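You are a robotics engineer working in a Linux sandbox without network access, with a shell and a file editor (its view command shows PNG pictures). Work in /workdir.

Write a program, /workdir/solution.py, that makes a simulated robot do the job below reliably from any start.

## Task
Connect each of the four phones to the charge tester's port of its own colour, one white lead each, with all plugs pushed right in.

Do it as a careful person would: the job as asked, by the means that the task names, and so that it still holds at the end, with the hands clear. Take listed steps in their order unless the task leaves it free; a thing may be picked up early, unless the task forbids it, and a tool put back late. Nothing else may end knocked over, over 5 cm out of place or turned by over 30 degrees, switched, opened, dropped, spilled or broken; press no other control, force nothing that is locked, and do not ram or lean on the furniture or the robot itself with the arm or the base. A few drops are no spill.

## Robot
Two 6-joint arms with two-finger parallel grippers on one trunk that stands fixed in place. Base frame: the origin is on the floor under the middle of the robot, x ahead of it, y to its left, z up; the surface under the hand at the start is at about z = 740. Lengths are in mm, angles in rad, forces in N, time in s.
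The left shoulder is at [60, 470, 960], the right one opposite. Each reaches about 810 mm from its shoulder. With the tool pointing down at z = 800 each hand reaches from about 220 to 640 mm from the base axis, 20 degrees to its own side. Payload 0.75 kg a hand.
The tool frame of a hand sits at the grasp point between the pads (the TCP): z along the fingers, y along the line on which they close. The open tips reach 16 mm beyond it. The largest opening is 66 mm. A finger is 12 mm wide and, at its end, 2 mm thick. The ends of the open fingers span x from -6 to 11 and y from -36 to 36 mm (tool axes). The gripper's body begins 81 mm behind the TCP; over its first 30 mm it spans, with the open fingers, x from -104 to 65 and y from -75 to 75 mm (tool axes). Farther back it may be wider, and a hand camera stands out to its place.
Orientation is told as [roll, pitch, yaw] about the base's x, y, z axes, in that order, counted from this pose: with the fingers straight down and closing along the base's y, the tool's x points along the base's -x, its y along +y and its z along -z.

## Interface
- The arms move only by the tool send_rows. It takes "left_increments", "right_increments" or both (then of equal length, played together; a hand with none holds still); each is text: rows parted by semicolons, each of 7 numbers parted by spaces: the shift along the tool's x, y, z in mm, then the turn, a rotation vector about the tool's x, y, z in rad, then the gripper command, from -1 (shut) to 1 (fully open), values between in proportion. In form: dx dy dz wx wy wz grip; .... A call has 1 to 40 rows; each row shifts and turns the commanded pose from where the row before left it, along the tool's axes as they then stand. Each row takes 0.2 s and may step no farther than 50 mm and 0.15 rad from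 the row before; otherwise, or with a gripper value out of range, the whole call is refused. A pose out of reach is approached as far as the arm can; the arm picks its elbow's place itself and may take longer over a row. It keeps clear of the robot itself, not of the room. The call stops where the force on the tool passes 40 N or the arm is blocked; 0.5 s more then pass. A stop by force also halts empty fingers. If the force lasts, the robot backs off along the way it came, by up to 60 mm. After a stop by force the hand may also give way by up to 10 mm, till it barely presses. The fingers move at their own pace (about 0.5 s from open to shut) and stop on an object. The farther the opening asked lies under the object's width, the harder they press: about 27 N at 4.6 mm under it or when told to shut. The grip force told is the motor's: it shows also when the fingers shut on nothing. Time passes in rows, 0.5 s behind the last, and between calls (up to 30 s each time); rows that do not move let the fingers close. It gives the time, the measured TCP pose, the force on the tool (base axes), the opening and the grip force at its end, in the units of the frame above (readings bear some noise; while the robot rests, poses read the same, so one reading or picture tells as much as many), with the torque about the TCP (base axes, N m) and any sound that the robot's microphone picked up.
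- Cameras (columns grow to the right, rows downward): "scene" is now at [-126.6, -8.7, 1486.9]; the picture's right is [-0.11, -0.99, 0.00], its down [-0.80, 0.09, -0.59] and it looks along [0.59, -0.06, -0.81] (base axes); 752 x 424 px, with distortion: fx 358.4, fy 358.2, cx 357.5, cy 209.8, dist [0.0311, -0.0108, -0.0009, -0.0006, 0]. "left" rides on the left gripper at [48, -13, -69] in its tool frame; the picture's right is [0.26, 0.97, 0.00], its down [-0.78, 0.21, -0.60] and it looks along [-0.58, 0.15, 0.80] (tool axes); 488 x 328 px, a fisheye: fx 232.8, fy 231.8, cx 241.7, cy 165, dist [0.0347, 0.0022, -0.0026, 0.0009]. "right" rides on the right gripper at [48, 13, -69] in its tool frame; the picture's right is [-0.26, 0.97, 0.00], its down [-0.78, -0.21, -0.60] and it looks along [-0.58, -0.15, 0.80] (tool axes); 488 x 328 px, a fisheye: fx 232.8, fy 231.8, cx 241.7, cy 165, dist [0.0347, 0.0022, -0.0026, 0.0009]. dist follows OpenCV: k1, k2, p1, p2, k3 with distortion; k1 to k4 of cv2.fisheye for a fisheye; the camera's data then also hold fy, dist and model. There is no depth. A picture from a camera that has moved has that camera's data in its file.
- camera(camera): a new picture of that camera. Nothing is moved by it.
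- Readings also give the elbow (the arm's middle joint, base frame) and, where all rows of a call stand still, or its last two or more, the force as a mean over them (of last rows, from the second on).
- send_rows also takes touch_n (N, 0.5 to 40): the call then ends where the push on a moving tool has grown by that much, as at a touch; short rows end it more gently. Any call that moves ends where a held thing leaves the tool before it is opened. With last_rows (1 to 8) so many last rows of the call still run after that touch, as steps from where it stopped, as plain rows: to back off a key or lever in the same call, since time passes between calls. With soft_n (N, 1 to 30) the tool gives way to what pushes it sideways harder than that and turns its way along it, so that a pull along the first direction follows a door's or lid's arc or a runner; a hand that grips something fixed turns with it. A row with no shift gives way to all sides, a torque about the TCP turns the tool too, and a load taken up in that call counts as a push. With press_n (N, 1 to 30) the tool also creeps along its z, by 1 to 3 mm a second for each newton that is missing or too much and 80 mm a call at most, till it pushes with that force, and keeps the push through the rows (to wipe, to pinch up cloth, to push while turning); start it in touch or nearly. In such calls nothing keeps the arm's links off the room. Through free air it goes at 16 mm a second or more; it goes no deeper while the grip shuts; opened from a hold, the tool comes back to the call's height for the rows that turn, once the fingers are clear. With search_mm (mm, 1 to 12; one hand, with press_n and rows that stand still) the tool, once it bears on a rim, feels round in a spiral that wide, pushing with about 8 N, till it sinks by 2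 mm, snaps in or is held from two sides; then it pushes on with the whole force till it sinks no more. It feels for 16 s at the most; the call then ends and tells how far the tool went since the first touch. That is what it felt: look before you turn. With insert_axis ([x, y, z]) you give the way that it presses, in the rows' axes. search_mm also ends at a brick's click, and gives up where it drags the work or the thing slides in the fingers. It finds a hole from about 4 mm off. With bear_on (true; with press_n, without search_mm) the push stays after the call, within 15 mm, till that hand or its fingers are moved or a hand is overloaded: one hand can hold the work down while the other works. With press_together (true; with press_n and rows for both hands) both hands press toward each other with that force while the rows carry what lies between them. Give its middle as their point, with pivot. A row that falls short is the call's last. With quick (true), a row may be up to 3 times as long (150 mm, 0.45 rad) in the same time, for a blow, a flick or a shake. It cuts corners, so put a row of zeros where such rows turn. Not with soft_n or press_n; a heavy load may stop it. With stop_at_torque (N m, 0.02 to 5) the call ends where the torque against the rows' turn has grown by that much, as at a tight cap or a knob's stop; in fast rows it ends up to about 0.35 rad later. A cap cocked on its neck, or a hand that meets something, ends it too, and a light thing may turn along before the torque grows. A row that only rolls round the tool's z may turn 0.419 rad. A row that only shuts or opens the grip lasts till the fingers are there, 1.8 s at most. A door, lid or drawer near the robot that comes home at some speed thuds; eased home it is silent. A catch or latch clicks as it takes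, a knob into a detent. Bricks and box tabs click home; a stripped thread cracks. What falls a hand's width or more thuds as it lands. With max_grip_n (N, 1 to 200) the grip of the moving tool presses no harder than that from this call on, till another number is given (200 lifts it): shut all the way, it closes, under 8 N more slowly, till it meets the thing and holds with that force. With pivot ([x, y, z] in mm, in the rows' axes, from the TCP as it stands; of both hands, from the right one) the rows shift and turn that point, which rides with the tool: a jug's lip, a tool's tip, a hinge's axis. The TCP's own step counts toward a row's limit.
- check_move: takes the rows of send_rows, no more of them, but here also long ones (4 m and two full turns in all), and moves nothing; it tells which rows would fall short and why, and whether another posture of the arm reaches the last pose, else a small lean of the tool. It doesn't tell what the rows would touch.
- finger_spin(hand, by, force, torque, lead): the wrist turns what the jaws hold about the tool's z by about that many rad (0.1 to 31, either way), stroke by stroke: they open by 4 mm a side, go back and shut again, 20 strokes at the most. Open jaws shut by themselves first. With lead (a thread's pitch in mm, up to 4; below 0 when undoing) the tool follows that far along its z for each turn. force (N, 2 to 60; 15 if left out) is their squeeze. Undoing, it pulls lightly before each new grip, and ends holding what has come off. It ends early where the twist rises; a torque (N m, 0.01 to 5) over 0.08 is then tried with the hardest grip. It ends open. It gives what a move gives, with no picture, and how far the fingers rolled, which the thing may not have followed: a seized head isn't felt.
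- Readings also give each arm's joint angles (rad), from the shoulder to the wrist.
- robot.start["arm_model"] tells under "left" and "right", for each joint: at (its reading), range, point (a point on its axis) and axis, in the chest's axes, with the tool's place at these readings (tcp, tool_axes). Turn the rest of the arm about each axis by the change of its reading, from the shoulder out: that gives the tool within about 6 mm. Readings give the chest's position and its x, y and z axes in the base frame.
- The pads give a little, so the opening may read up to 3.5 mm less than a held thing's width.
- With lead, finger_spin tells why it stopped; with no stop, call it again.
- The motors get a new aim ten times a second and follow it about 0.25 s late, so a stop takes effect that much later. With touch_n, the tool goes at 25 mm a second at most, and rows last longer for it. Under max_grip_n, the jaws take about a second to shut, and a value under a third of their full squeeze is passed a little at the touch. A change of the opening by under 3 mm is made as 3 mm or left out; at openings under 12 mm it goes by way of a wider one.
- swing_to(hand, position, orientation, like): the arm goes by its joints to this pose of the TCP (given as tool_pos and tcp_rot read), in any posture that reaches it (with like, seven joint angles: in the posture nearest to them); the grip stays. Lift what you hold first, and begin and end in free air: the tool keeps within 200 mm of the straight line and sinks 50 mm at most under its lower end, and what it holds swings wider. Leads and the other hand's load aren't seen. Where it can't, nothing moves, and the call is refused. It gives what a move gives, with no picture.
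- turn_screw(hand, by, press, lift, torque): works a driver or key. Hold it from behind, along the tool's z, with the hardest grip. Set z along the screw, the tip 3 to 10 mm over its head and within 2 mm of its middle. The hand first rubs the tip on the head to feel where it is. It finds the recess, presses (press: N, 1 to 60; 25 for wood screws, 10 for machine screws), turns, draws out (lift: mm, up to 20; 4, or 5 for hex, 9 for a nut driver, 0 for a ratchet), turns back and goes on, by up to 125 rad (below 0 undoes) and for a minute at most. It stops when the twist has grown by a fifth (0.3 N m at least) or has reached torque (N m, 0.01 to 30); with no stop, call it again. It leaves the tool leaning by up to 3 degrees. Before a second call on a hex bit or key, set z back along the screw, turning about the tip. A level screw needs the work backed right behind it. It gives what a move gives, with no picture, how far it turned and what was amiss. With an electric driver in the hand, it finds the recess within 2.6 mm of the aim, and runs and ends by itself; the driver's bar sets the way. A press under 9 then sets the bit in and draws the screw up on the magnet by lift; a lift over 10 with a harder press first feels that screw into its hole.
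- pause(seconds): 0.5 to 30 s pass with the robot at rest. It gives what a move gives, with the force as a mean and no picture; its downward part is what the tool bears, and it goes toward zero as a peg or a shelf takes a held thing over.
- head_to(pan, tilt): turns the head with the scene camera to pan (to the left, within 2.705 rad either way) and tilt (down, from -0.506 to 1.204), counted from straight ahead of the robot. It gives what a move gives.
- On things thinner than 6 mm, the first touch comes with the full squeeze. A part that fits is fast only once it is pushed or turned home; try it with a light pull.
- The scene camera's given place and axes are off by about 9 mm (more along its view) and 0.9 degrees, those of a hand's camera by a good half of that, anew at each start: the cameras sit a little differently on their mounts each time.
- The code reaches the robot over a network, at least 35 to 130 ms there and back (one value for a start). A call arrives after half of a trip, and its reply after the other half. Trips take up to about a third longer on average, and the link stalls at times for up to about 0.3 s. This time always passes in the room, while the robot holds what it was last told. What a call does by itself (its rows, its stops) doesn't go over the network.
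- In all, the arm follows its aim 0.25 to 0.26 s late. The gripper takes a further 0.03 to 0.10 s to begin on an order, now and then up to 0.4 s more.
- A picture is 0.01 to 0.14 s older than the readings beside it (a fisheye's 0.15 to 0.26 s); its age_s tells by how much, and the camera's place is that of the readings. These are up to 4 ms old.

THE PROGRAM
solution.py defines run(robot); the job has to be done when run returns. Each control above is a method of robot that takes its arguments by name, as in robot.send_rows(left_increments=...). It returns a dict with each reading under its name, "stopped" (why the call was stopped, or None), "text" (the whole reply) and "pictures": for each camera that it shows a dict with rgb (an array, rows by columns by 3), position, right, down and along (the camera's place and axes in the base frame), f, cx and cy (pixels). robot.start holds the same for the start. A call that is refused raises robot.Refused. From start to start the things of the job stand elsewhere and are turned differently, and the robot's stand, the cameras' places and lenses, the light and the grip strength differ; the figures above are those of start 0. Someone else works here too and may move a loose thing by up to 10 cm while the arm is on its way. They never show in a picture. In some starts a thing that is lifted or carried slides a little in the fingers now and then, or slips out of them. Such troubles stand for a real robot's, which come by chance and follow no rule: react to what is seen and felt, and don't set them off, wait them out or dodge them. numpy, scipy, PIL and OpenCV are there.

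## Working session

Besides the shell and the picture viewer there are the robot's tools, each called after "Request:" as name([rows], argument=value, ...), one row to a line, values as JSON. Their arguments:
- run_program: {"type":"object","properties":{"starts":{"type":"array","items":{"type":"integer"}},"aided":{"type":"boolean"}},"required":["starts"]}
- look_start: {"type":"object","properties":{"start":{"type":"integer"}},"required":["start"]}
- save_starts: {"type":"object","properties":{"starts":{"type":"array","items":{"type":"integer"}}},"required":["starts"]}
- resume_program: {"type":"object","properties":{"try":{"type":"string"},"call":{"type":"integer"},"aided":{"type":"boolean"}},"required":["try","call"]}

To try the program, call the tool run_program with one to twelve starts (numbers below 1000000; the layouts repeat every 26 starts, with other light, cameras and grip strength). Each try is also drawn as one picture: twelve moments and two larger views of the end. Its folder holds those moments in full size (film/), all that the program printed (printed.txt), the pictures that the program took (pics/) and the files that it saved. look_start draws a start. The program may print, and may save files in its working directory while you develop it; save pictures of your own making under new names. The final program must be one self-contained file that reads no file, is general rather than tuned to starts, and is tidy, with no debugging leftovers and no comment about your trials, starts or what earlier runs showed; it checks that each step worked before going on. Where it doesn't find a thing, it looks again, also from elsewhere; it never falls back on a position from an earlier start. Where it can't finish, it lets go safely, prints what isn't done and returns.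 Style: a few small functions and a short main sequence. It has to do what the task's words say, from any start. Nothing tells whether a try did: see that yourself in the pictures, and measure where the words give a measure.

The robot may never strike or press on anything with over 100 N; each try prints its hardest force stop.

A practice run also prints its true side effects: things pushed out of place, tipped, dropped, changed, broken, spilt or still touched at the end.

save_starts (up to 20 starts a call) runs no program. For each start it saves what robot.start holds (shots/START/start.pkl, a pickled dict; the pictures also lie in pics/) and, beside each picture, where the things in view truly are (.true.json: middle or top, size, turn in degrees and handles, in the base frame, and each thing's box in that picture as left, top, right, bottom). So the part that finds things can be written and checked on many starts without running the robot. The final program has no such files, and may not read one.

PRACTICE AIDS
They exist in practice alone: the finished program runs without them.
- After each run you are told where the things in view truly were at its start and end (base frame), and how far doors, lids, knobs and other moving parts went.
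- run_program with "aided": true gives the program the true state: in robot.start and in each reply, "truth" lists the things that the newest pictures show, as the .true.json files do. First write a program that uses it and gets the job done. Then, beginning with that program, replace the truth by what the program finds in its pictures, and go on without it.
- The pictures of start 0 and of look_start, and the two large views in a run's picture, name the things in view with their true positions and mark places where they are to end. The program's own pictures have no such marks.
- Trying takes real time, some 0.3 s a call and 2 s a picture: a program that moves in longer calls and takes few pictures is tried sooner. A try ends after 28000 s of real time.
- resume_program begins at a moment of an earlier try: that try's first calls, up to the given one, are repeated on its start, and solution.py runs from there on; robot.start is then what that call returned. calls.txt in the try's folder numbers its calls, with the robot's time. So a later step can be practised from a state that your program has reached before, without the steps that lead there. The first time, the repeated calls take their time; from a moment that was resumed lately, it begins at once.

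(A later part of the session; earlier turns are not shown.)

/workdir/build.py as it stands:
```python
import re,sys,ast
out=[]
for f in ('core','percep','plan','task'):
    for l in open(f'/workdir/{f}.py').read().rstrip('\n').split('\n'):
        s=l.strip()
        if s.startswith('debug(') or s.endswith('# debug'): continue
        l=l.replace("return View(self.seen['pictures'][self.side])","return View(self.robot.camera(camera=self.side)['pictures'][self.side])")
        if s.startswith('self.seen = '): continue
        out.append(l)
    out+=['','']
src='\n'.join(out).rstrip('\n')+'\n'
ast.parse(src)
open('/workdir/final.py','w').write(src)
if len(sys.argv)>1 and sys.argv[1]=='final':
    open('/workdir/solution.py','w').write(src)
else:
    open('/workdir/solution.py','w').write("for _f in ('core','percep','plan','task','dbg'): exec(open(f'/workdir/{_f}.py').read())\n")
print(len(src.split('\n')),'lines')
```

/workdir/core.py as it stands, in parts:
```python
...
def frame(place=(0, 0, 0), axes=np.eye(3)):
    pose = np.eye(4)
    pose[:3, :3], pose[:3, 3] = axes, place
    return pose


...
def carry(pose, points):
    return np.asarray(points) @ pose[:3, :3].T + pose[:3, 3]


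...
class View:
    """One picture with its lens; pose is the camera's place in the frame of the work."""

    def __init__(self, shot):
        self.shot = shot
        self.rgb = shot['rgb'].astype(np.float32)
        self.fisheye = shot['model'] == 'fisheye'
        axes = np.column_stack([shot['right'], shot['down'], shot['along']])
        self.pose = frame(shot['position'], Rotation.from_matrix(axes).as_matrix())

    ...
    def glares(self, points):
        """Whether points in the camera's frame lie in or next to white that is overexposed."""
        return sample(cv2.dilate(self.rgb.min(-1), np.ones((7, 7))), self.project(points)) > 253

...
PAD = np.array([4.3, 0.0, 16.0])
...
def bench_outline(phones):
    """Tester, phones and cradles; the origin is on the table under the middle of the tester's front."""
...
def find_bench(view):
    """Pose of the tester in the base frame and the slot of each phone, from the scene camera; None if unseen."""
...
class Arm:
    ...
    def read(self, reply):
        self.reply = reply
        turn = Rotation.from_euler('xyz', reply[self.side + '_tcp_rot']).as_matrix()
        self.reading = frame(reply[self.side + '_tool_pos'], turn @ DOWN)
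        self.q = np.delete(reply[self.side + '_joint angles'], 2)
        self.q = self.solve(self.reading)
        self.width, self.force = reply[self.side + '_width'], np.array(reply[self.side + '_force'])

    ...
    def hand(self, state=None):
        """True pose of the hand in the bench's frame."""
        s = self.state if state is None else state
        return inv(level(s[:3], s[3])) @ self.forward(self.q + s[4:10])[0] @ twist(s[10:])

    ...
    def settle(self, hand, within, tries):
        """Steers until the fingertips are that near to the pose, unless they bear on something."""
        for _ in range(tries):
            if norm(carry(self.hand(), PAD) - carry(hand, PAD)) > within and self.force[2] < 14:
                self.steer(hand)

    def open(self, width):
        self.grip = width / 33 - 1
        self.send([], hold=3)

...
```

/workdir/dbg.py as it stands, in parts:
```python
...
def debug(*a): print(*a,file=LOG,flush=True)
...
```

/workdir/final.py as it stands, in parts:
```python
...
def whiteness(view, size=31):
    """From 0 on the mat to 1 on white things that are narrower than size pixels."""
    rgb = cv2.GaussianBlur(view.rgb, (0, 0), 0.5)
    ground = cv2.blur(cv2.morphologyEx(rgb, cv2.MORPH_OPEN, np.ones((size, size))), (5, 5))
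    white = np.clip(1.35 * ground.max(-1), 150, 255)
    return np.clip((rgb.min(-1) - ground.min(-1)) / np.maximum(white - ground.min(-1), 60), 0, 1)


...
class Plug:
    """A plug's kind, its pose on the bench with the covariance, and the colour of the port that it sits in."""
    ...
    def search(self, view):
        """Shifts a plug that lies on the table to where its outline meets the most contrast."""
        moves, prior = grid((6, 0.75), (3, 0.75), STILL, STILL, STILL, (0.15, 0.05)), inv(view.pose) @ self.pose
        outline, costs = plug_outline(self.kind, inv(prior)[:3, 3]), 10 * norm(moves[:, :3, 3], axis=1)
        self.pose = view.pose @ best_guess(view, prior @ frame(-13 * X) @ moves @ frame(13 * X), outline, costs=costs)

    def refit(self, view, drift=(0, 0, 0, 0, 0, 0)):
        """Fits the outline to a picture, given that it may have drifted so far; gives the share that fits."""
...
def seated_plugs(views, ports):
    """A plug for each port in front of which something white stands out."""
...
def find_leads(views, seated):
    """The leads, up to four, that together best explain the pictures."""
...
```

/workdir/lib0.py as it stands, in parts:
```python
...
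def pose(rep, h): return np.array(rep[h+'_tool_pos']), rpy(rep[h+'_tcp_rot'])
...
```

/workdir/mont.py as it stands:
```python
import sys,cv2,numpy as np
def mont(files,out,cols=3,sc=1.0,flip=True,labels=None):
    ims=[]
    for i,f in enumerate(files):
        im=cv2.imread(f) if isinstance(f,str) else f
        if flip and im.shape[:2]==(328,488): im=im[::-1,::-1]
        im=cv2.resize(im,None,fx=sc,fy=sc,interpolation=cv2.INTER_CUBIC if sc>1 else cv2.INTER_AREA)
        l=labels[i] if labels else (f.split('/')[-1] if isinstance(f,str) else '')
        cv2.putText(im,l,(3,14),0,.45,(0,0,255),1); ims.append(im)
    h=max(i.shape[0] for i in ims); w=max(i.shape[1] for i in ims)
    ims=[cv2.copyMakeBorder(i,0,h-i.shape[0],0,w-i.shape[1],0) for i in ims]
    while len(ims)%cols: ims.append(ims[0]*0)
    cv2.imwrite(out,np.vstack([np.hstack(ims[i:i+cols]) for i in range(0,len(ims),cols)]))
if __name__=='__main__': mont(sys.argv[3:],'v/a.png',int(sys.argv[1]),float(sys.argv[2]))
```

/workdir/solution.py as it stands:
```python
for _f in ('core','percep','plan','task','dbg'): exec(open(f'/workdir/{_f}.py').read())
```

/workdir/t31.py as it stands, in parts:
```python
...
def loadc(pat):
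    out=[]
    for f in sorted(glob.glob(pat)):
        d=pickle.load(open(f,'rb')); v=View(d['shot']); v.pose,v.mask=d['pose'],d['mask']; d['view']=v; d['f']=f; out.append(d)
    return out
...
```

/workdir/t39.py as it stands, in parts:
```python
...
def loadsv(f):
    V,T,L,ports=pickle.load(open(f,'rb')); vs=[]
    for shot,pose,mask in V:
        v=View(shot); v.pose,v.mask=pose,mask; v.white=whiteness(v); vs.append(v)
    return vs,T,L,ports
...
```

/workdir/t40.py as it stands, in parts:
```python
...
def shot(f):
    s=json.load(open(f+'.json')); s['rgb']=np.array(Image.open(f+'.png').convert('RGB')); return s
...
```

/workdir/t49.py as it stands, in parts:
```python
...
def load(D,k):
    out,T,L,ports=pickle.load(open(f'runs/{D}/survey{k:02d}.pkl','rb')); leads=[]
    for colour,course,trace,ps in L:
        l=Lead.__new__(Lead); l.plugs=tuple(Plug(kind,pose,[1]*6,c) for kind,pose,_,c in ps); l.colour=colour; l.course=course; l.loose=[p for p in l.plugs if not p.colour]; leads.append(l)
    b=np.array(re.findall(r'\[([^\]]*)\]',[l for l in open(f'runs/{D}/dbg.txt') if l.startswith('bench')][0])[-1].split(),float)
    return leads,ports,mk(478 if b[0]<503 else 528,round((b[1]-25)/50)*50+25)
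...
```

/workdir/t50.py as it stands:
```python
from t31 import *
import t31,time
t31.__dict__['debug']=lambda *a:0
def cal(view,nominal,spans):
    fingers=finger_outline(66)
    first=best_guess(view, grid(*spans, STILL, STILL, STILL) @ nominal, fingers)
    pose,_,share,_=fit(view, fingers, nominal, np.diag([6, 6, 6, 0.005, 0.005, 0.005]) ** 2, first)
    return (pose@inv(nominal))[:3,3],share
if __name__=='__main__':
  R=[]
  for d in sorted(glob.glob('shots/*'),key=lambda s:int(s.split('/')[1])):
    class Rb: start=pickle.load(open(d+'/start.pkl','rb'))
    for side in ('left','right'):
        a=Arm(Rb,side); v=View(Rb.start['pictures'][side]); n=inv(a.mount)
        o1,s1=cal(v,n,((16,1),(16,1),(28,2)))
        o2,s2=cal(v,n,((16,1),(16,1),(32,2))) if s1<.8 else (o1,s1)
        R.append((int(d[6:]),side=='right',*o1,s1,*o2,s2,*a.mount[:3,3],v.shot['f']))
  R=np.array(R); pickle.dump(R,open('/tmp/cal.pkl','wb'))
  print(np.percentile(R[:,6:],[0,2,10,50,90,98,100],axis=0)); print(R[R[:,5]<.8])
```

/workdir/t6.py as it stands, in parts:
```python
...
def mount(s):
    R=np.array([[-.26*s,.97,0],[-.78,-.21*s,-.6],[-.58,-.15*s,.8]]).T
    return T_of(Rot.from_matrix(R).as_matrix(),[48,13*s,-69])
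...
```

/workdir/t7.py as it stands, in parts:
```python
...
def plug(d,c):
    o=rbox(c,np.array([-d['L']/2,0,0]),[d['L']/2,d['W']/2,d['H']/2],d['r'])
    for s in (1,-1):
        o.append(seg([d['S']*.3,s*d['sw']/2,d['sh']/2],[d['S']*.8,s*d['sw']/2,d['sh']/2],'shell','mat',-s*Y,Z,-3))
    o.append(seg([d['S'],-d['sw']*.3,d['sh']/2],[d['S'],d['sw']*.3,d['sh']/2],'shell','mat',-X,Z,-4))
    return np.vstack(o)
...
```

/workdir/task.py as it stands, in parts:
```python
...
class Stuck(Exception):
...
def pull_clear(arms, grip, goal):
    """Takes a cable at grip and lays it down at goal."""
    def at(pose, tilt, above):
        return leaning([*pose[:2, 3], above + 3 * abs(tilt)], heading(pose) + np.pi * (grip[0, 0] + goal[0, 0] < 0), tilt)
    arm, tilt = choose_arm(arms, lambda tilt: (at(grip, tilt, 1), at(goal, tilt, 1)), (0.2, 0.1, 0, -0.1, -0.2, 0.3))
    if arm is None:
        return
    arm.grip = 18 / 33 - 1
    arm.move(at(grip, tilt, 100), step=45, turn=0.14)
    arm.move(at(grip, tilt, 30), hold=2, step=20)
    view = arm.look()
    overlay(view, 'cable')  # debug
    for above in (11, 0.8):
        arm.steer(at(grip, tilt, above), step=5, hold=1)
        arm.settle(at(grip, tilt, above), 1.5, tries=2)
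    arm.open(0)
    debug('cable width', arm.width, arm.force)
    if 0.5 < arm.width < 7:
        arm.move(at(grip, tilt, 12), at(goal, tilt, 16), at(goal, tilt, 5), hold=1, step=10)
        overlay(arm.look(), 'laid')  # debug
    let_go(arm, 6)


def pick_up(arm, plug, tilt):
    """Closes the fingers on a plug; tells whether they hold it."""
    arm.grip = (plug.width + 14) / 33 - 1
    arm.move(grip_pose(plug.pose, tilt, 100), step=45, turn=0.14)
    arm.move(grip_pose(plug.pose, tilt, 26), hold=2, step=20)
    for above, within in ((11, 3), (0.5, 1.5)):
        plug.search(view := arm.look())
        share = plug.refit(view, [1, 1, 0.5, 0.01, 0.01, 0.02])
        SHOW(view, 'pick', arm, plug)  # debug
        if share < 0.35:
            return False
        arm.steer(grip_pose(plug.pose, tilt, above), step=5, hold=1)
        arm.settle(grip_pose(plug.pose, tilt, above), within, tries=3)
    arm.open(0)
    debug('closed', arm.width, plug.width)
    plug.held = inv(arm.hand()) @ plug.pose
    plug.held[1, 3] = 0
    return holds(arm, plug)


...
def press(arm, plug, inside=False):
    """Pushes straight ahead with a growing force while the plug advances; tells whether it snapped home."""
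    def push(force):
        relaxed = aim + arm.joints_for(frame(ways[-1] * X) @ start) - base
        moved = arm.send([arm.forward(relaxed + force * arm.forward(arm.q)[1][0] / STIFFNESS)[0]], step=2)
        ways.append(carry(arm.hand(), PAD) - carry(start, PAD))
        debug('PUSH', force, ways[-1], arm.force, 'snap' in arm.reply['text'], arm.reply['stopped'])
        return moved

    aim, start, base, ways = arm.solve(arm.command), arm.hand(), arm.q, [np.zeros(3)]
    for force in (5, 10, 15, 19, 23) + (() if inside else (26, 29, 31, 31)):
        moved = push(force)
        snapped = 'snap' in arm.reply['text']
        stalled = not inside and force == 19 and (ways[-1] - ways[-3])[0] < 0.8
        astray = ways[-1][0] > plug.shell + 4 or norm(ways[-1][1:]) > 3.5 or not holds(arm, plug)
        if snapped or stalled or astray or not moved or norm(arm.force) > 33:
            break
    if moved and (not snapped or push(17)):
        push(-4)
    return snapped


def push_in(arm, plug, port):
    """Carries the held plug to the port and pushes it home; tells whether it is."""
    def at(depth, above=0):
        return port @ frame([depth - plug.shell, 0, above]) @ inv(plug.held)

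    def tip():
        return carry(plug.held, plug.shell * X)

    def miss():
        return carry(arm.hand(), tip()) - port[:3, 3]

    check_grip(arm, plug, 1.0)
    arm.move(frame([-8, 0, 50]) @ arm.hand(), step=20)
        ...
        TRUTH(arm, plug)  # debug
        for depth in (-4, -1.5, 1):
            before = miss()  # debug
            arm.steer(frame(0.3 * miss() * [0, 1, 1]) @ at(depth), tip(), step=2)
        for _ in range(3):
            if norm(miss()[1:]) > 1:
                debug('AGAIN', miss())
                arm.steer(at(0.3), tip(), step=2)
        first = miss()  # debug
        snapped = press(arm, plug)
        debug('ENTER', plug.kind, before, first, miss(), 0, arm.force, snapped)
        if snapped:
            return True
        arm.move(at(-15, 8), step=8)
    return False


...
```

View /workdir/v/a.png

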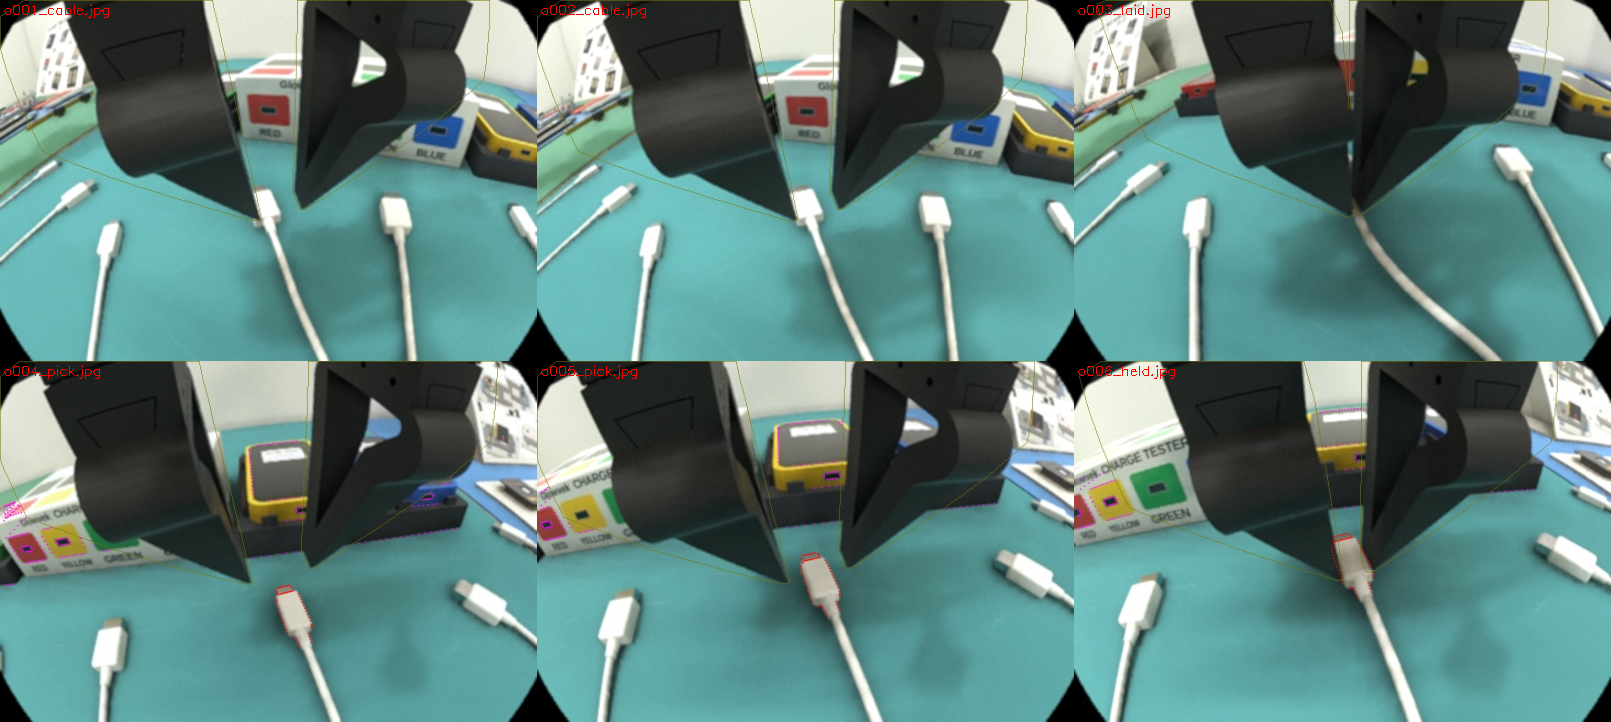

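```bash
cd /workdir && python - <<'E'
def sub(f,a,b):
    s=open(f).read(); assert s.count(a)==1,(f,a,s.count(a)); open(f,'w').write(s.replace(a,b))
sub('core.py','if norm(carry(self.hand(), PAD) - carry(hand, PAD)) > within and','if (abs(carry(self.hand(), PAD) - carry(hand, PAD)) > within).any() and')
sub('core.py','are that near to the pose, unless','are that near to the pose along each axis, unless')
sub('task.py','''    for above in (11, 0.8):''','''    for above, within in ((11, 1.5), (0.8, (4, 4, 0.9))):''')
sub('task.py','arm.settle(at(grip, tilt, above), 1.5, tries=2)','arm.settle(at(grip, tilt, above), within, tries=2)')
sub('task.py','((11, 3), (0.5, 1.5))','((11, 2.5), (0.5, 1.2))')
E
sed -n '/pic 18$/,/pic 32$/p' runs/029_start2034/dbg.txt | grep -E "^grip|^refit|^TRUE|^ENTER|^closed|^AGAIN|^PUSH 19|look 0.[0-5]|^SURV" | cut -c1-130; echo; sed -n '/pic 29$/,/pic 35$/p' runs/029_start2027/dbg.txt | grep -vE "look 0.[6-9]|^steer" | cut -c1-130
```

```text
grip right 0.61 0.15 [0.22 0.16]
refit large 0.94 [ 0.09 -0.29 -0.12 -0.04  0.89 -0.8 ] [-90.51 -23.11   3.63   0.19   1.32   9.8 ]
refit large 0.89 [-0.76  0.1   0.08 -0.14  0.55 -0.43] [-89.8  -22.89   3.69  -0.     1.86   9.37]
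closed 14.8 16
refit large 0.66 [ 0.15  0.05 -0.26 -0.06 -0.32 -0.18] [-89.8  -21.84   3.73  -0.07   1.52   9.19]
right look 0.58 131 [ 0.07  0.07  0.   -0.05 -0.02  0.01]
refit large 0.58 [ 1.45 -0.24 -0.55 -0.11 -1.08 -0.04] [-31.63  21.58  34.41  -0.19  -1.15   0.1 ]
refit large 0.73 [ 0.7  -0.17 -0.25 -0.11 -0.65 -0.09] [-16.53  23.07  31.5    0.15  -0.49   0.03]
TRUE right large [ 3.47  0.06 -1.6 ] 0.0 pitch -0.5 90 [768.0, 778.0]
AGAIN [ 1.11 -1.05 -0.31]
PUSH 19 [ 2.9  -0.78 -0.25] [-26.6 -10.3   3.9] False None
ENTER large [-1.08 -0.84 -0.1 ] [ 1.4  -0.49 -0.32] [-1.48  4.8  -2.27] 0 [-3.2 -5.6  1.9] False
right look 0.52 112 [-0.1   0.02 -0.1  -0.04  0.01 -0.  ]
refit large 0.66 [ 0.35 -0.1  -0.21  0.08 -0.   -0.36] [-33.59  21.85  32.95  -0.1    0.27  -0.39]
refit large 0.73 [-0.1  -0.03  0.08  0.   -0.3  -0.17] [-17.21  23.47  32.29   0.11  -0.33  -0.21]
TRUE right large [ 3.79 -0.49 -1.78] -0.2 pitch -0.3 90 [769.0, 779.0]
AGAIN [ 0.7  -0.19 -1.11]
AGAIN [ 2.42 -1.16  0.57]
AGAIN [ 1.89 -1.4   0.71]
PUSH 19 [ 4.77 -1.11  1.02] [-26.3  -9.4   5.1] False None
ENTER large [-1.19 -0.59  0.07] [-0.51  0.02 -0.31] [-2.64  6.15 -2.65] 0 [2.4 3.1 0.5] False
right look 0.59 136 [-0.08 -0.2  -0.07 -0.03  0.03 -0.02]
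refit large 0.67 [-0.06 -0.02 -0.4   0.02  1.72 -0.14] [-33.49  22.65  33.51  -0.2    1.83   0.07]
refit large 0.75 [-0.08  0.01  0.02 -0.03  0.06  0.06] [-15.95  24.08  32.29   0.23  -0.3   -0.06]
TRUE right large [ 3.05  0.1  -1.77] -1.1 pitch -0.3 90 [769.0, 779.0]
AGAIN [ 1.37  0.47 -0.99]
PUSH 19 [ 1.97 -0.72 -0.01] [-21.6  -5.9   0.9] False None
ENTER large [-2.12  1.04 -0.28] [ 2.35 -0.79 -0.32] [-0.59  1.6  -2.89] 0 [-1.4 -2.6  1.4] False
SURVEY 5 3 [('red', 1, 1, []), (None, 2, 0, [[-104, -226], [-99, -326]]), ('yellow', 2, 1, [[-101, -23]]), (None, 2, 2, [[-85, -81
grip right 0.61 0.14 [0.22 0.16]
refit large 0.94 [-0.68 -0.14  0.08 -0.34  1.4  -0.63] [-89.49 -20.96   3.88   0.05   1.24  10.04]
refit large 0.86 [-0.22 -0.14  0.04 -0.06  0.55 -0.24] [-88.94 -21.01   3.9   -0.06   1.78   9.8 ]
closed 14.8 16
refit large 0.7 [ 0.51  0.14  0.32  0.31 -0.53 -0.14] [-88.63 -19.34   4.13   0.27   1.28   9.66]
right look 0.57 133 [ 0.12  0.01 -0.05 -0.07 -0.04  0.01]
refit large 0.52 [ 0.78  0.02 -0.23  0.37  0.29  0.07] [-31.34  20.6   34.35  -0.41   0.49   0.25]
right look 0.59 140 [ 0.07 -0.04 -0.05  0.05 -0.02  0.02]
refit large 0.66 [ 0.34 -0.07 -0.06  0.09 -0.65 -0.  ] [-16.58  24.97  31.74   0.43  -0.85  -0.31]
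TRUE right large [ 2.43  0.04 -0.43] -0.3 pitch -0.9 92 [767.0, 778.0]
PUSH 19 [10.2  -0.57 -1.08] [-16.8  -3.   -0.8] True None
ENTER large [-1.69 -0.2   0.02] [ 0.79 -0.08  0.61] [11.58 -0.61 -0.29] 0 [ -5.1 -10.1   4. ] True
SURVEY 6 4 [('red', 1, 1, []), ('yellow', 1, 1, []), (None, 2, 0, [[-104, -226], [-99, -326]]), (None, 2, 1, [[-84, -80], [-125, 3

=== order ['yellow', 'red'] blocking [] next yellow small ['pull'] pic 29
grip right 0.29 0.25 [0.31 0.34]
right look 0.58 26 [ 0.04  0.24  0.35  0.06 -0.03  0.02]
refit small 0.98 [ 0.38  0.2  -0.26 -0.6   0.11 -0.14] [-184.39 -178.55    3.82   -0.51    0.76  -27.1 ]
right look 0.56 9 [-0.06  0.01 -0.13 -0.01  0.01 -0.01]
refit small 0.98 [ 0.42 -0.02 -0.43 -0.32  0.89 -0.12] [-184.03 -178.77    3.39   -0.62    1.71  -27.22]
closed 10.8 12
right look 0.0 0 [-0.  0.  0. -0.  0.  0.]
refit small 0.69 [ 0.46  0.07  0.68 -0.06 -0.43 -0.18] [-182.95 -177.71    4.05   -0.79    1.3   -27.4 ]
refit small 0.13 [ 0.32  0.27 -0.25  0.01 -1.09 -0.18] [ -31.77 -155.59   33.13   -0.03   -0.95   -0.57]
refit small 0.21 [ 0.32  0.02  0.21 -0.01 -1.49 -0.06] [ -13.38 -152.53   29.13   -0.04   -1.28    0.11]
TRUE right small [0.62 0.45 0.84] -0.9 pitch -1.3 107 [758.0, 778.0]
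PUSH 5 [ 0.7  -0.15 -0.08] [-8.3 -1.7  2.7] False None
PUSH 10 [ 0.85 -0.08 -0.5 ] [-14.2  -2.6   3.5] False None
PUSH 15 [ 1.05  0.02 -0.6 ] [-19.2  -2.6   1.8] False None
PUSH 19 [ 1.26  0.12 -0.9 ] [-21.6  -1.6   1.2] False None
PUSH -4 [-0.38  1.4  -1.23] [-2.  -2.2  0.6] False None
ENTER small [-2.01  0.32 -0.7 ] [ 1.63 -0.56 -0.28] [ 1.25  0.72 -1.59] 0 [-2.  -2.2  0.6] False
refit small 0.25 [ 0.48  0.01 -0.15 -0.02 -2.67 -0.18] [ -31.9  -152.85   32.89    0.     -2.43   -0.46]
SURVEY 9 4 [('green', 1, 1, []), ('blue', 1, 1, []), (None, 2, 0, [[-103, -45], [-189, -177]]), (None, 1, 0, [[-138, 95], [-162, 2
=== order ['yellow', 'red'] blocking [] next yellow small ['pull', 'connect'] pic 35
```

```bash
cd /workdir && cat > t51.py <<'E'
import sys,glob,re,numpy as np
np.set_printoptions(precision=2,suppress=True,linewidth=160)
V=lambda l:[np.array(x.split(),float) for x in re.findall(r'\[([-\d\. e+]*)\]',l)]
R=[];N=[]
for d in sum((glob.glob('runs/'+p) for p in sys.argv[1:]),[]):
    L=open(d+'/dbg.txt').read().split('\n'); D=None
    for i,l in enumerate(L):
        if l.startswith('==='): D=None; h=l
        if l.startswith('grip'): tilt=float(l.split()[2])
        if l.startswith('refit'): last=V(l)
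        if l.startswith('closed'): D=[]; z0=last[1][2]
        elif l.startswith('refit') and D is not None: D.append(np.r_[V(l)[0],float(l.split()[2])])
        if l.startswith('TRUE') and D is not None and len(D)==3:
            e=next(m for m in L[i:] if m.startswith('ENTER')); D=np.array(D); pitch=float(l.split('pitch')[1].split()[0])
            R.append(('large' in l,'True' in e,tilt,*V(l)[0],*D[0,[0,2]],*D[1:].sum(0)[[0,2]],z0,D[1,6],D[2,6],V(e)[2][0])); N.append(d[5:]+' '+h.split()[-1]); D=None
R=np.array(R); N=np.array(N)
print('cols: kind ok tilt ex ey ez d0x d0z dx dz z0 s1 s2 depth')
for k in (1,0):
    S=R[R[:,0]==k]; print(k,len(S),'ok',S[:,1].mean()); print(S.mean(0)); print(S.std(0))
    print(' err x/z w/o later drift',(S[:,3]-S[:,8]).mean().round(2),(S[:,3]-S[:,8]).std().round(2),(S[:,5]-S[:,9]).mean().round(2),(S[:,5]-S[:,9]).std().round(2))
    print(' corr ex,ez',np.corrcoef(S[:,3],S[:,5])[0,1].round(2))
for n,r in zip(N,R):
    if not r[1] or abs(r[5])>1.1 or abs(r[3])>2.5 or min(r[11:13])<.4: print(n,r)
E
python t51.py '029_*' '028_*' '022_start38' '022_start100[146]' '020_start[0-24-9]*' '020_start3[0-79]'
```

```text
Traceback (most recent call last):
  File "/workdir/t51.py", line 14, in <module>
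    e=next(m for m in L[i:] if m.startswith('ENTER')); D=np.array(D); pitch=float(l.split('pitch')[1].split()[0])
StopIteration
```

```bash
cd /workdir && sed -i "s/        if l.startswith('===')/        if l.startswith(('SURVEY','SEAT')): D=None\n        if l.startswith('===')/" t51.py && python t51.py '029_*' '028_*' '022_start38' '022_start100[146]' '020_start[0-24-9]*' '020_start3[0-79]'
```

```text
cols: kind ok tilt ex ey ez d0x d0z dx dz z0 s1 s2 depth
1 98 ok 0.9795918367346939
[ 1.    0.98  0.41  0.75  0.17 -0.21  0.17  0.28  0.29  0.05  3.94  0.64  0.65  9.7 ]
[0.   0.14 0.14 0.75 0.36 0.52 0.39 0.41 0.43 0.25 0.39 0.09 0.08 1.59]
 err x/z w/o later drift 0.45 0.66 -0.25 0.53
 corr ex,ez -0.54
0 99 ok 0.9797979797979798
[0.   0.98 0.3  0.42 0.19 0.23 0.15 0.17 0.21 0.11 3.55 0.46 0.53 7.67]
[0.   0.14 0.06 0.68 0.39 0.58 0.37 0.31 0.28 0.25 0.43 0.08 0.09 1.13]
 err x/z w/o later drift 0.21 0.67 0.12 0.57
 corr ex,ez -0.53
029_start2034 6 [ 0.    1.    0.29 -0.05  0.36  0.7  -0.06  0.5   0.34  0.25  3.65  0.36  0.46  7.91]
029_start2034 18 [ 1.    0.    0.61  3.47  0.06 -1.6   0.15 -0.26  2.15 -0.8   3.69  0.58  0.73 -1.48]
029_start2034 37 [ 0.    1.    0.29 -0.36 -0.11  1.16 -0.07  0.11 -0.02  0.45  3.43  0.52  0.57  7.38]
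029_start2054 8 [ 0.    1.    0.29  0.45  0.46 -0.46  0.17  0.26  0.03  0.26  3.29  0.37  0.48  8.4 ]
029_start2042 8 [ 0.    1.    0.29 -0.54  0.4   0.37  0.27 -0.11  0.7  -0.05  3.93  0.38  0.37  7.73]
029_start2026 27 [ 0.    1.    0.29 -0.43 -0.85  2.2   0.42  0.26  0.21  0.62  3.39  0.37  0.38  7.82]
029_start2027 15 [ 1.    1.    0.29  0.98 -0.32 -1.2   0.29  0.16  0.34 -0.07  3.67  0.75  0.66 10.12]
029_start2027 29 [ 0.    0.    0.29  0.62  0.45  0.84  0.46  0.68  0.64 -0.04  3.39  0.13  0.21  1.25]
029_start2025 21 [ 0.    1.    0.29 -1.21  0.    1.12  0.04 -0.07  0.13  0.1   4.36  0.37  0.42  6.61]
029_start2037 18 [ 0.    1.    0.29  0.7   0.23 -1.15  0.24  0.11  0.21  0.25  3.42  0.5   0.58  8.23]
029_start2050 11 [ 0.    1.    0.29  0.79 -0.35 -0.17  0.35  0.04 -0.13  0.24  3.46  0.3   0.6   8.3 ]
029_start2050 38 [ 1.    1.    0.17  1.56  0.06 -1.44  1.17  0.58  0.06  0.    3.25  0.61  0.58 10.7 ]
028_start1009 21 [ 1.    1.    0.29 -0.95  0.32  1.37 -0.04  0.44  0.01  0.02  4.37  0.55  0.64  9.23]
028_start1009 42 [ 0.    1.    0.29  3.49  0.45 -0.12 -0.1  -0.72  0.73 -0.57  5.03  0.43  0.51 11.31]
028_start22 1 [ 0.    1.    0.29  0.03  0.35 -0.07 -0.22  0.08 -0.17  0.44  3.77  0.27  0.52  7.37]
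028_start22 28 [ 0.    1.    0.29 -0.76  0.46  1.3   0.33 -0.05  0.34 -0.43  4.24  0.5   0.37  7.14]
028_start18 33 [ 0.    1.    0.29  0.51 -0.41  0.41 -0.37  0.42 -0.15  0.2   3.36  0.38  0.7   7.43]
028_start19 1 [ 0.    1.    0.29  0.41  0.79  0.21 -0.18 -0.07  0.62 -0.06  3.73  0.33  0.43  7.69]
028_start19 18 [ 0.    1.    0.29 -0.34  0.22  0.31  0.2   0.34 -0.2   0.43  3.1   0.38  0.54  7.78]
022_start1001 37 [ 0.    1.    0.29  0.43 -0.37  0.44 -0.21 -0.26  0.5  -0.12  3.75  0.34  0.58  7.94]
022_start1004 14 [ 0.    1.    0.29  1.31  0.17  0.05 -0.19  0.15 -0.21  0.54  3.2   0.39  0.48  7.97]
022_start1004 55 [ 0.    1.    0.29  0.33  0.29 -0.36 -0.36 -0.07  0.15 -0.03  3.68  0.4   0.37  7.7 ]
022_start1006 27 [ 0.    1.    0.29 -0.35 -0.47  0.73 -0.22  0.08 -0.15  0.33  3.69  0.38  0.44  7.4 ]
022_start1006 51 [ 0.    1.    0.29  0.68 -0.37 -0.21  0.02  0.53 -0.04  0.32  3.55  0.36  0.59  7.51]
022_start1006 66 [ 0.    1.    0.29  0.66  0.6   0.39  0.28  0.38 -0.16  0.2   3.18  0.36  0.59  8.14]
020_start41 37 [ 0.    0.    0.29 -0.31 -0.29  0.82  0.03  0.13  0.17  0.21  3.97  0.48  0.67  0.41]
020_start41 46 [ 0.    1.    0.29 -0.65 -0.07  1.36 -0.36  0.12  0.32  0.01  4.28  0.47  0.58  6.43]
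020_start2 38 [ 1.    1.    0.33  0.73  0.15 -1.35  0.13 -0.32  0.86 -0.39  3.65  0.66  0.67  9.91]
020_start30 18 [ 1.    0.    0.29  0.03 -0.36  0.1  -0.09  0.14  0.51  0.11  3.98  0.69  0.83  0.64]
020_start31 6 [ 1.    1.    0.61  2.59  0.7  -0.83  1.12  1.13  1.19 -0.01  3.96  0.68  0.84 11.18]
020_start31 11 [ 1.    1.    0.29  1.48 -0.35 -1.47  0.73  0.05  0.75 -0.3   3.83  0.78  0.66 10.34]
020_start31 36 [ 1.    1.    0.29  1.08  0.19 -1.68  1.12  0.46  0.74 -0.26  4.02  0.62  0.61 10.83]
```

```bash
cd /workdir && python - <<'E'
def sub(f,a,b):
    s=open(f).read(); assert s.count(a)==1,(f,a,s.count(a)); open(f,'w').write(s.replace(a,b))
sub('task.py','''while the plug advances; tells whether it snapped home."""''','''while the plug advances; gives whether it snapped, and its way."""''')
sub('task.py','''        push(-4)
    return snapped
''','''        push(-4)
    return snapped, np.max(ways, 0)[0]
''')
sub('task.py','''    """Carries the held plug to the port and pushes it home; tells whether it is."""''','''    """Carries the held plug to the port and pushes it home; tells whether it is.

    Pictures err most along the line of sight, so the depth at which a plug meets the rim corrects the next aim.
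    """''')
sub('task.py','''        first = miss()  # debug
        snapped = press(arm, plug)
        debug('ENTER', plug.kind, before, first, miss(), 0, arm.force, snapped)
        if snapped:
            return True
''','''        ahead, sight = miss()[0], arm.hand()[:3, :3] @ (tip() - arm.mount[:3, 3])
        first = miss()  # debug
        snapped, way = press(arm, plug)
        debug('ENTER', plug.kind, before, first, miss(), round(ahead + way, 1), arm.force, snapped)
        if snapped:
            return True
        port = frame(np.clip(ahead + way - 1.5, -2.5, 2.5) * sight / sight[0]) @ port
''')
E
cat > t52.py <<'E'
import pickle,glob,numpy as np,re
from scipy.optimize import linear_sum_assignment as lsa
for d in sorted(glob.glob('runs/02[0289]_*')+glob.glob('runs/016_*')):
    fs=sorted(glob.glob(d+'/survey*.pkl')); prev=None
    m=re.search(r'start(\d+)',d)
    for f in fs:
        _,T,L,_=pickle.load(open(f,'rb'))
        C=[np.array([ (p[1]@[-12,0,0,1])[:2] for p in l[3]]) for l in L]
        if prev is not None and len(C)==4==len(prev):
            M=np.array([[np.abs(a-b).max() for a in C] for b in prev]); i,j=lsa(M); mv=np.sort(M[i,j])
            if mv[-2]>25: print(d,f[-6:-4],mv.round())
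        prev=C
E
python t52.py; grep -h "^ENTER.*False" runs/02[0289]*/dbg.txt | grep -v "^$" | wc -l; grep -l "left the tool" runs/0*/dbg.txt
```

```text
runs/016_start27 02 [  0.   1.  49. 139.]
runs/020_start2 06 [ 0.  0. 79. 93.]
runs/020_start38 23 [  1.   4.  89. 284.]
runs/020_start38 25 [  3.   4. 188. 234.]
runs/020_start38 28 [  3.  10.  92. 228.]
runs/020_start39 03 [  0.   0.  55. 128.]
runs/022_start1001 04 [ 0.  1. 53. 80.]
runs/022_start1006 11 [  0.   0. 167. 205.]
runs/028_start20 04 [ 0.  0. 30. 30.]
runs/029_start2027 04 [ 0.  0. 58. 81.]
runs/029_start2027 07 [  0.   0.  65. 141.]
18
runs/029_start2026/dbg.txt
```

```bash
cd /workdir && cat > t53.py <<'E'
import pickle,glob,numpy as np,re,json
n=0
for d in sorted(glob.glob('runs/02[0289]_*')+glob.glob('runs/01[456]_*')):
    try: _,T,L,_=pickle.load(open(d+'/survey00.pkl','rb'))
    except Exception: continue
    s=int(re.search(r'start(\d+)',d)[1]); th=[]
    for f in glob.glob(f'shots/{s%26}/pics/*.true.json'):
        j=json.load(open(f)); th+=j if isinstance(j,list) else j['things']
    ph={'green':153,'red':245,'yellow':-153,'blue':-245}
    o=[np.array(t['centre'])[:2]-[68,ph[t['name'].split()[0]]] for t in th if t['name'].endswith(' phone')][0]
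    P=np.array([np.array(t['centre'])[:2]-o for t in th if 'plug' in t['name']])
    C=np.array([(p[1]@[-12,0,0,1])[:2] for p in T])
    if len(C):
        e=np.linalg.norm(C[:,None]-P,axis=-1).min(1); n+=1
        if e.max()>8: print(d,e.round())
print(n)
E
python t53.py
```

```text
Traceback (most recent call last):
  File "/workdir/t53.py", line 12, in <module>
    C=np.array([(p[1]@[-12,0,0,1])[:2] for p in T])
                 ~^^^
KeyError: 1
```

```bash
cd /workdir && sed -i "s/runs\/01\[456\]_/runs\/016_/" t53.py && python t53.py
```

```text
Traceback (most recent call last):
  File "/workdir/t53.py", line 10, in <module>
    o=[np.array(t['centre'])[:2]-[68,ph[t['name'].split()[0]]] for t in th if t['name'].endswith(' phone')][0]
      ~~~~~~~~~~~~~~~~~~~~~~~~~~~~~~~~~~~~~~~~~~~~~~~~~~~~~~~~~~~~~~~~~~~~~~~~~~~~~~~~~~~~~~~~~~~~~~~~~~~~~^^^
IndexError: list index out of range
```

```bash
cd /workdir && sed -i "s/glob.glob(f'shots\/{s%26}\/pics\/\*.true.json')/[f for f in glob.glob('shots\/*\/pics\/*.true.json') if int(f.split('\/')[1])%26==s%26]/" t53.py && python t53.py
```

```text
29
```

```bash
cd /workdir && python build.py && cat > t54.py <<'E'
from t31 import *
import t31
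log=[]
t31.__dict__['debug']=lambda *a:log.append(a)
for d in sorted(glob.glob('shots/*'),key=lambda s:int(s.split('/')[1])):
    s=pickle.load(open(d+'/start.pkl','rb')); r=find_bench(View(s['pictures']['scene'])); a=log[-1]
    if r is None or r[1]!={'red': 245, 'yellow': -153, 'green': 153, 'blue': -245} or a[2]<.5: print(d,r is not None,a[1:5],list(a[5].values()),a[6][:3])
print(np.percentile([a[2] for a in log],[0,5,25,50]))
E
python t54.py | cut -c1-170; grep -h "^bench" runs/02*/dbg.txt | awk '{print $3}' | sort -n | head -4 | tr '\n' ' '
```

```text
1083 lines
shots/2048 False (np.float64(1.01), np.float64(0.78), np.int64(671), array([ 0.11, -0.21,  0.03,  0.51])) [245, -153, 153, -245] [537.41  24.5  749.85]
[0.66 0.69 0.75 0.79]
0.71 0.76 0.76 0.76 
```

```bash
cd /workdir && python mont.py 2 1.1 shots/2048/pics/000_scene.png shots/2047/pics/000_scene.png; python mont.py 2 1.1 shots/2048/pics/000_scene.png shots/2048/pics/000_left.png
```

```text
(no output)
```

View /workdir/v/a.png

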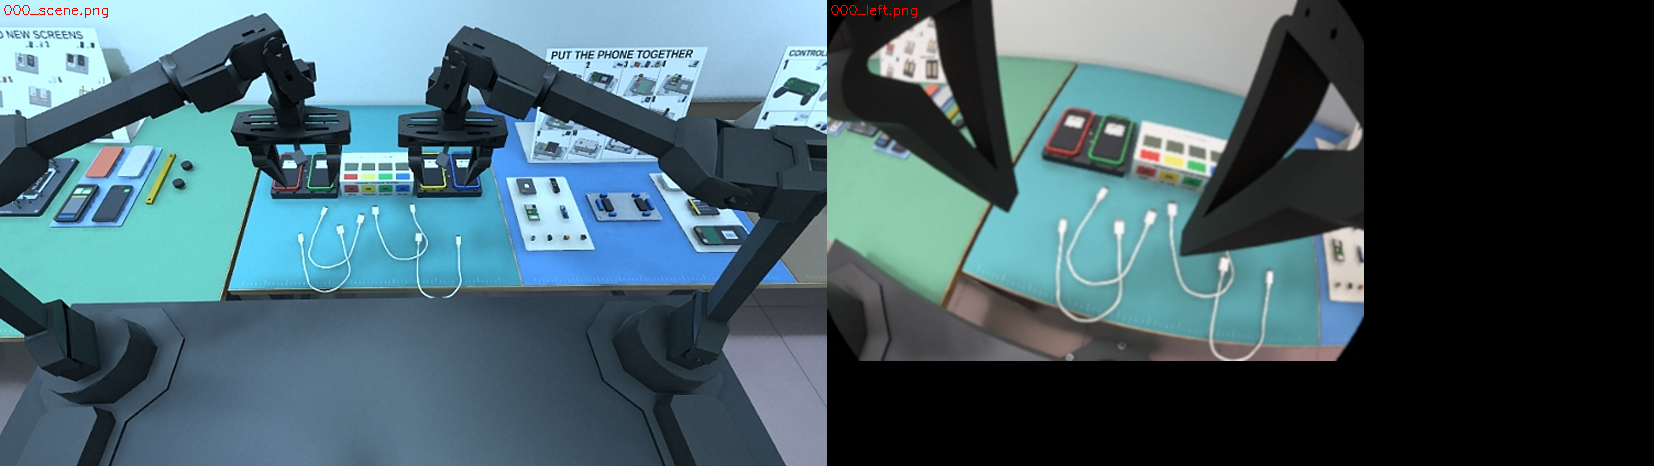

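```bash
cd /workdir && cat > t55.py <<'E'
from t31 import *
R={'scene':[],'hand':[]}
for d in sorted(glob.glob('shots/*'),key=lambda s:int(s.split('/')[1])):
    s=pickle.load(open(d+'/start.pkl','rb'))
    for c in ('scene','left','right'):
        rgb=s['pictures'][c]['rgb'].astype(float)
        w=np.median((rgb[20:70,340:400] if c=='scene' else rgb[-25:-5,200:290]).reshape(-1,3),0)
        R['scene' if c=='scene' else 'hand'].append((int(d[6:]),*w,w[2]/w[0],2*w[1]/(w[0]+w[2])))
for k,v in R.items():
    v=np.array(v); v=v[v[:,4].argsort()]; print(k,np.percentile(v[:,4:],[0,5,50,95,100],axis=0).T); print(v[[0,1,-2,-1]])
E
python t55.py; cat t39.py
```

```text
scene [[0.83 0.86 0.95 1.53 1.93]
 [0.97 0.99 1.02 1.21 1.26]]
[[2009.    207.    192.    171.      0.83    1.02]
 [   4.    222.    211.    184.      0.83    1.04]
 [   2.    104.    176.    175.      1.68    1.26]
 [  21.     95.    141.    183.      1.93    1.01]]
hand [[0.73 0.87 0.97 1.05 1.13]
 [0.96 1.   1.02 1.04 1.06]]
[[2054.    215.    179.    158.      0.73    0.96]
 [2030.    249.    233.    201.      0.81    1.04]
 [2035.    169.    184.    188.      1.11    1.03]
 [2044.    191.5   214.    217.      1.13    1.05]]
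from t31 import *
np.set_printoptions(precision=1,suppress=True,linewidth=170)
def debug(*a): pass
def loadsv(f):
    V,T,L,ports=pickle.load(open(f,'rb')); vs=[]
    for shot,pose,mask in V:
        v=View(shot); v.pose,v.mask=pose,mask; v.white=whiteness(v); vs.append(v)
    return vs,T,L,ports
if __name__=='__main__':
  E=[];doubts=[];gaps=[]
  fs=sorted(f for p in sys.argv[1:] for f in glob.glob(f'runs/{p}/survey*.pkl') if int(f[-6:-4])<9)
  for f in fs:
    vs,T,L,ports=loadsv(f); seated=seated_plugs(vs,ports); leads=find_leads(vs,seated); bad=len(leads)!=4
    for l in leads:
        doubts.append(l.doubt)
        for p in l.loose:
            k,t=min(T,key=lambda t:norm(t[1][:3,3]-p.pose[:3,3])); e=untwist(inv(t)@p.pose)*[1,1,1,57,57,57]
            if k!=p.kind or norm(e[:2])>6: bad=True
            else: E.append(e)
            other=Plug([k for k in PLUGS if k!=p.kind][0],level(p.pose[:3,3]*[1,1,0]+4*Z,heading(p.pose)),[3,2,1,.05,.05,.1]); me=Plug(p.kind,other.pose,[3,2,1,.05,.05,.1]); v=nearest_views(vs,p.pose)[0]
            gaps.append((me.refit(v),other.refit(v)))
    if bad: print('BAD',f,[(l.colour,int(l.doubt)) for l in leads])
  E=np.array(E); print(len(fs),len(E),'rms',np.sqrt((E**2).mean(0)),'max',abs(E).max(0)); print('doubt',np.percentile(doubts,[0,50,90,99,100]))
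  np.set_printoptions(precision=2); g=np.array(gaps); print('share',np.percentile(g[:,0],[0,1,10,50]),'other',np.percentile(g[:,1],[50,90,100]),'gap',np.percentile(g[:,0]-g[:,1],[0,1,10,50]))
```

```bash
cd /workdir && cat > t56.py <<'E'
from t39 import *
import t31
t31.__dict__['debug']=lambda *a:0
B=bench_outline({'red': 245, 'yellow': -153, 'green': 153, 'blue': -245})
fs=[f'runs/029_start{s}/survey{k:02d}.pkl' for s in (2025,2054,2042,2027) for k in (0,3,6)]
C=[d for s in (2025,2054,2042,2027) for d in loadc(f'runs/029_start{s}/c*.pkl')][::2]
np.set_printoptions(precision=2)
for g in ((1,1,1),(.72,.97,1.15),(1.15,1,.72),(1.4,1.4,1.4),(.62,.62,.62),(.85,1.15,.85)):
    def tint(v):
        w=View(dict(v.shot,rgb=np.clip(v.shot['rgb']*np.array(g),0,255).astype(np.uint8))); w.pose,w.mask=v.pose,v.mask; return w
    bad=0; sh=[]; db=[]
    for f in fs:
        vs,T,L,ports=loadsv(f); vs=[tint(v) for v in vs]
        for v in vs: v.white=whiteness(v)
        seated=seated_plugs(vs,ports); leads=find_leads(vs,seated); db+=[l.doubt for l in leads]
        b=len(leads)!=4 or len(seated)!=sum(p[3] is not None for l in L for p in l[3])
        for l in leads:
            for p in l.loose:
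                k,t=min(T,key=lambda t:norm(t[1][:3,3]-p.pose[:3,3])); b|=k!=p.kind or norm((t-p.pose)[:2,3])>6
        bad+=b
    E=[]
    for d in C:
        v=tint(d['view']); p=Plug(d['kind'],d['plug'],[1.5,.5,1,.02,.05,.02]); s=p.refit(v); pr=inv(v.pose)
        o=B[(B[:,2]<TESTER_TOP)|~v.glares(carry(pr,B[:,:3]))]
        po,_,sb,n=fit(v,o,pr,np.diag([1,1,1,.004,.004,.004])**2,pr,v.mask,(3,2,2))
        E.append((s,sb if n>25 else np.nan,*(p.pose-d['plug'])[:3,3],*(carry(v.pose@po,d['plug'][:3,3])-d['plug'][:3,3])))
    E=np.array(E); print(g,'bad',bad,'doubt',round(max(db),1),'plug share',np.percentile(E[:,0],[2,10,50]),'bench',np.nanpercentile(E[:,1],[2,10,50]),'shift',E[:,2:].mean(0),E[:,2:].std(0))
E
time python t56.py
```

```text
(1, 1, 1) bad 0 doubt 5.2 plug share [0.44 0.51 0.78] bench [0.51 0.57 0.71] shift [ 0.03 -0.02 -0.04 -0.01 -0.02 -0.03] [0.17 0.11 0.19 0.2  0.16 0.11]
(0.72, 0.97, 1.15) bad 9 doubt 23.8 plug share [0.28 0.35 0.68] bench [0.51 0.58 0.7 ] shift [ 0.   -0.02 -0.02 -0.01 -0.03 -0.03] [0.2  0.11 0.16 0.21 0.16 0.11]
(1.15, 1, 0.72) bad 10 doubt 20.9 plug share [0.52 0.59 0.78] bench [0.49 0.57 0.7 ] shift [ 0.01 -0.02 -0.04 -0.03 -0.03 -0.01] [0.19 0.12 0.21 0.19 0.13 0.11]
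(1.4, 1.4, 1.4) bad 0 doubt 8.5 plug share [0.43 0.56 0.77] bench [0.46 0.54 0.65] shift [-0.04 -0.01  0.11 -0.   -0.    0.  ] [0.21 0.1  0.27 0.22 0.15 0.15]
(0.62, 0.62, 0.62) bad 2 doubt 11.1 plug share [0.35 0.44 0.77] bench [0.51 0.58 0.7 ] shift [ 0.04 -0.02 -0.06 -0.01 -0.03 -0.03] [0.16 0.1  0.17 0.2  0.16 0.11]
(0.85, 1.15, 0.85) bad 0 doubt 18.8 plug share [0.4  0.47 0.78] bench [0.53 0.59 0.7 ] shift [ 0.03 -0.02 -0.04 -0.   -0.03 -0.02] [0.18 0.1  0.18 0.19 0.16 0.11]
real	4m24.742s
user	4m14.437s
sys	0m3.038s
```

```bash
cd /workdir && python - <<'E'
def sub(f,a,b):
    s=open(f).read(); assert s.count(a)==1,(f,a,s.count(a)); open(f,'w').write(s.replace(a,b))
sub('core.py','''    """One picture with its lens; pose is the camera's place in the frame of the work."""''','''    """One picture, balanced to white, with its lens; pose is the camera's place in the frame of the work."""''')
sub('core.py',"""        self.rgb = shot['rgb'].astype(np.float32)
""","""        white = np.maximum(np.percentile(shot['rgb'], 99, axis=(0, 1)), 120)
        self.rgb = (shot['rgb'] * (245 / white)).astype(np.float32)
""")
sub('core.py',"cv2.dilate(self.rgb.min(-1), np.ones((7, 7)))","cv2.dilate(self.shot['rgb'].min(-1), np.ones((7, 7)))")
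E
sed -i 's/(.85,1.15,.85))/(.85,1.15,.85),(.9,1.2,1.45))/' t56.py; (python t56.py > /tmp/a.txt &  python t54.py | cut -c1-170; python t50.py; wait; cat /tmp/a.txt)
```

```text
[0.66 0.69 0.75 0.79]
[[ -8.9   -6.62 -15.65   0.83  45.54 -13.17 -70.91 232.8 ]
 [ -6.35  -4.55 -12.58   0.87  45.91 -13.03 -70.82 232.8 ]
 [ -4.44  -2.69  -8.41   0.92  46.6  -12.87 -70.62 232.8 ]
 [ -0.62   0.34   0.59   0.98  47.87  -0.38 -69.8  232.8 ]
 [  3.34   4.74   8.98   0.99  49.24  13.95 -69.39 232.8 ]
 [  5.24   6.56  12.42   1.    49.6   14.37 -69.02 232.8 ]
 [ 10.39   9.59  16.29   1.    49.95  14.98 -67.28 232.8 ]]
[]
(1, 1, 1) bad 0 doubt 5.1 plug share [0.44 0.49 0.78] bench [0.52 0.57 0.71] shift [ 0.04 -0.02 -0.04 -0.   -0.03 -0.03] [0.17 0.1  0.19 0.21 0.16 0.12]
(0.72, 0.97, 1.15) bad 0 doubt 7.6 plug share [0.42 0.47 0.78] bench [0.5  0.59 0.71] shift [ 0.04 -0.02 -0.04 -0.   -0.04 -0.03] [0.17 0.1  0.18 0.21 0.16 0.11]
(1.15, 1, 0.72) bad 0 doubt 6.6 plug share [0.47 0.57 0.78] bench [0.51 0.59 0.71] shift [ 0.   -0.02 -0.02 -0.03 -0.03 -0.01] [0.2  0.11 0.22 0.21 0.17 0.11]
(1.4, 1.4, 1.4) bad 0 doubt 11.1 plug share [0.43 0.55 0.77] bench [0.46 0.54 0.65] shift [-0.04 -0.01  0.11 -0.   -0.    0.  ] [0.21 0.1  0.27 0.23 0.15 0.15]
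(0.62, 0.62, 0.62) bad 0 doubt 5.4 plug share [0.41 0.48 0.78] bench [0.51 0.58 0.71] shift [ 0.05 -0.02 -0.05 -0.01 -0.04 -0.03] [0.16 0.1  0.18 0.21 0.17 0.12]
(0.85, 1.15, 0.85) bad 0 doubt 6.9 plug share [0.44 0.46 0.78] bench [0.52 0.59 0.71] shift [ 0.04 -0.02 -0.04 -0.   -0.03 -0.03] [0.16 0.1  0.18 0.2  0.16 0.12]
(0.9, 1.2, 1.45) bad 0 doubt 9.7 plug share [0.43 0.5  0.77] bench [0.47 0.57 0.7 ] shift [ 0.07 -0.03 -0.08  0.02 -0.03 -0.03] [0.17 0.1  0.21 0.22 0.17 0.12]
```

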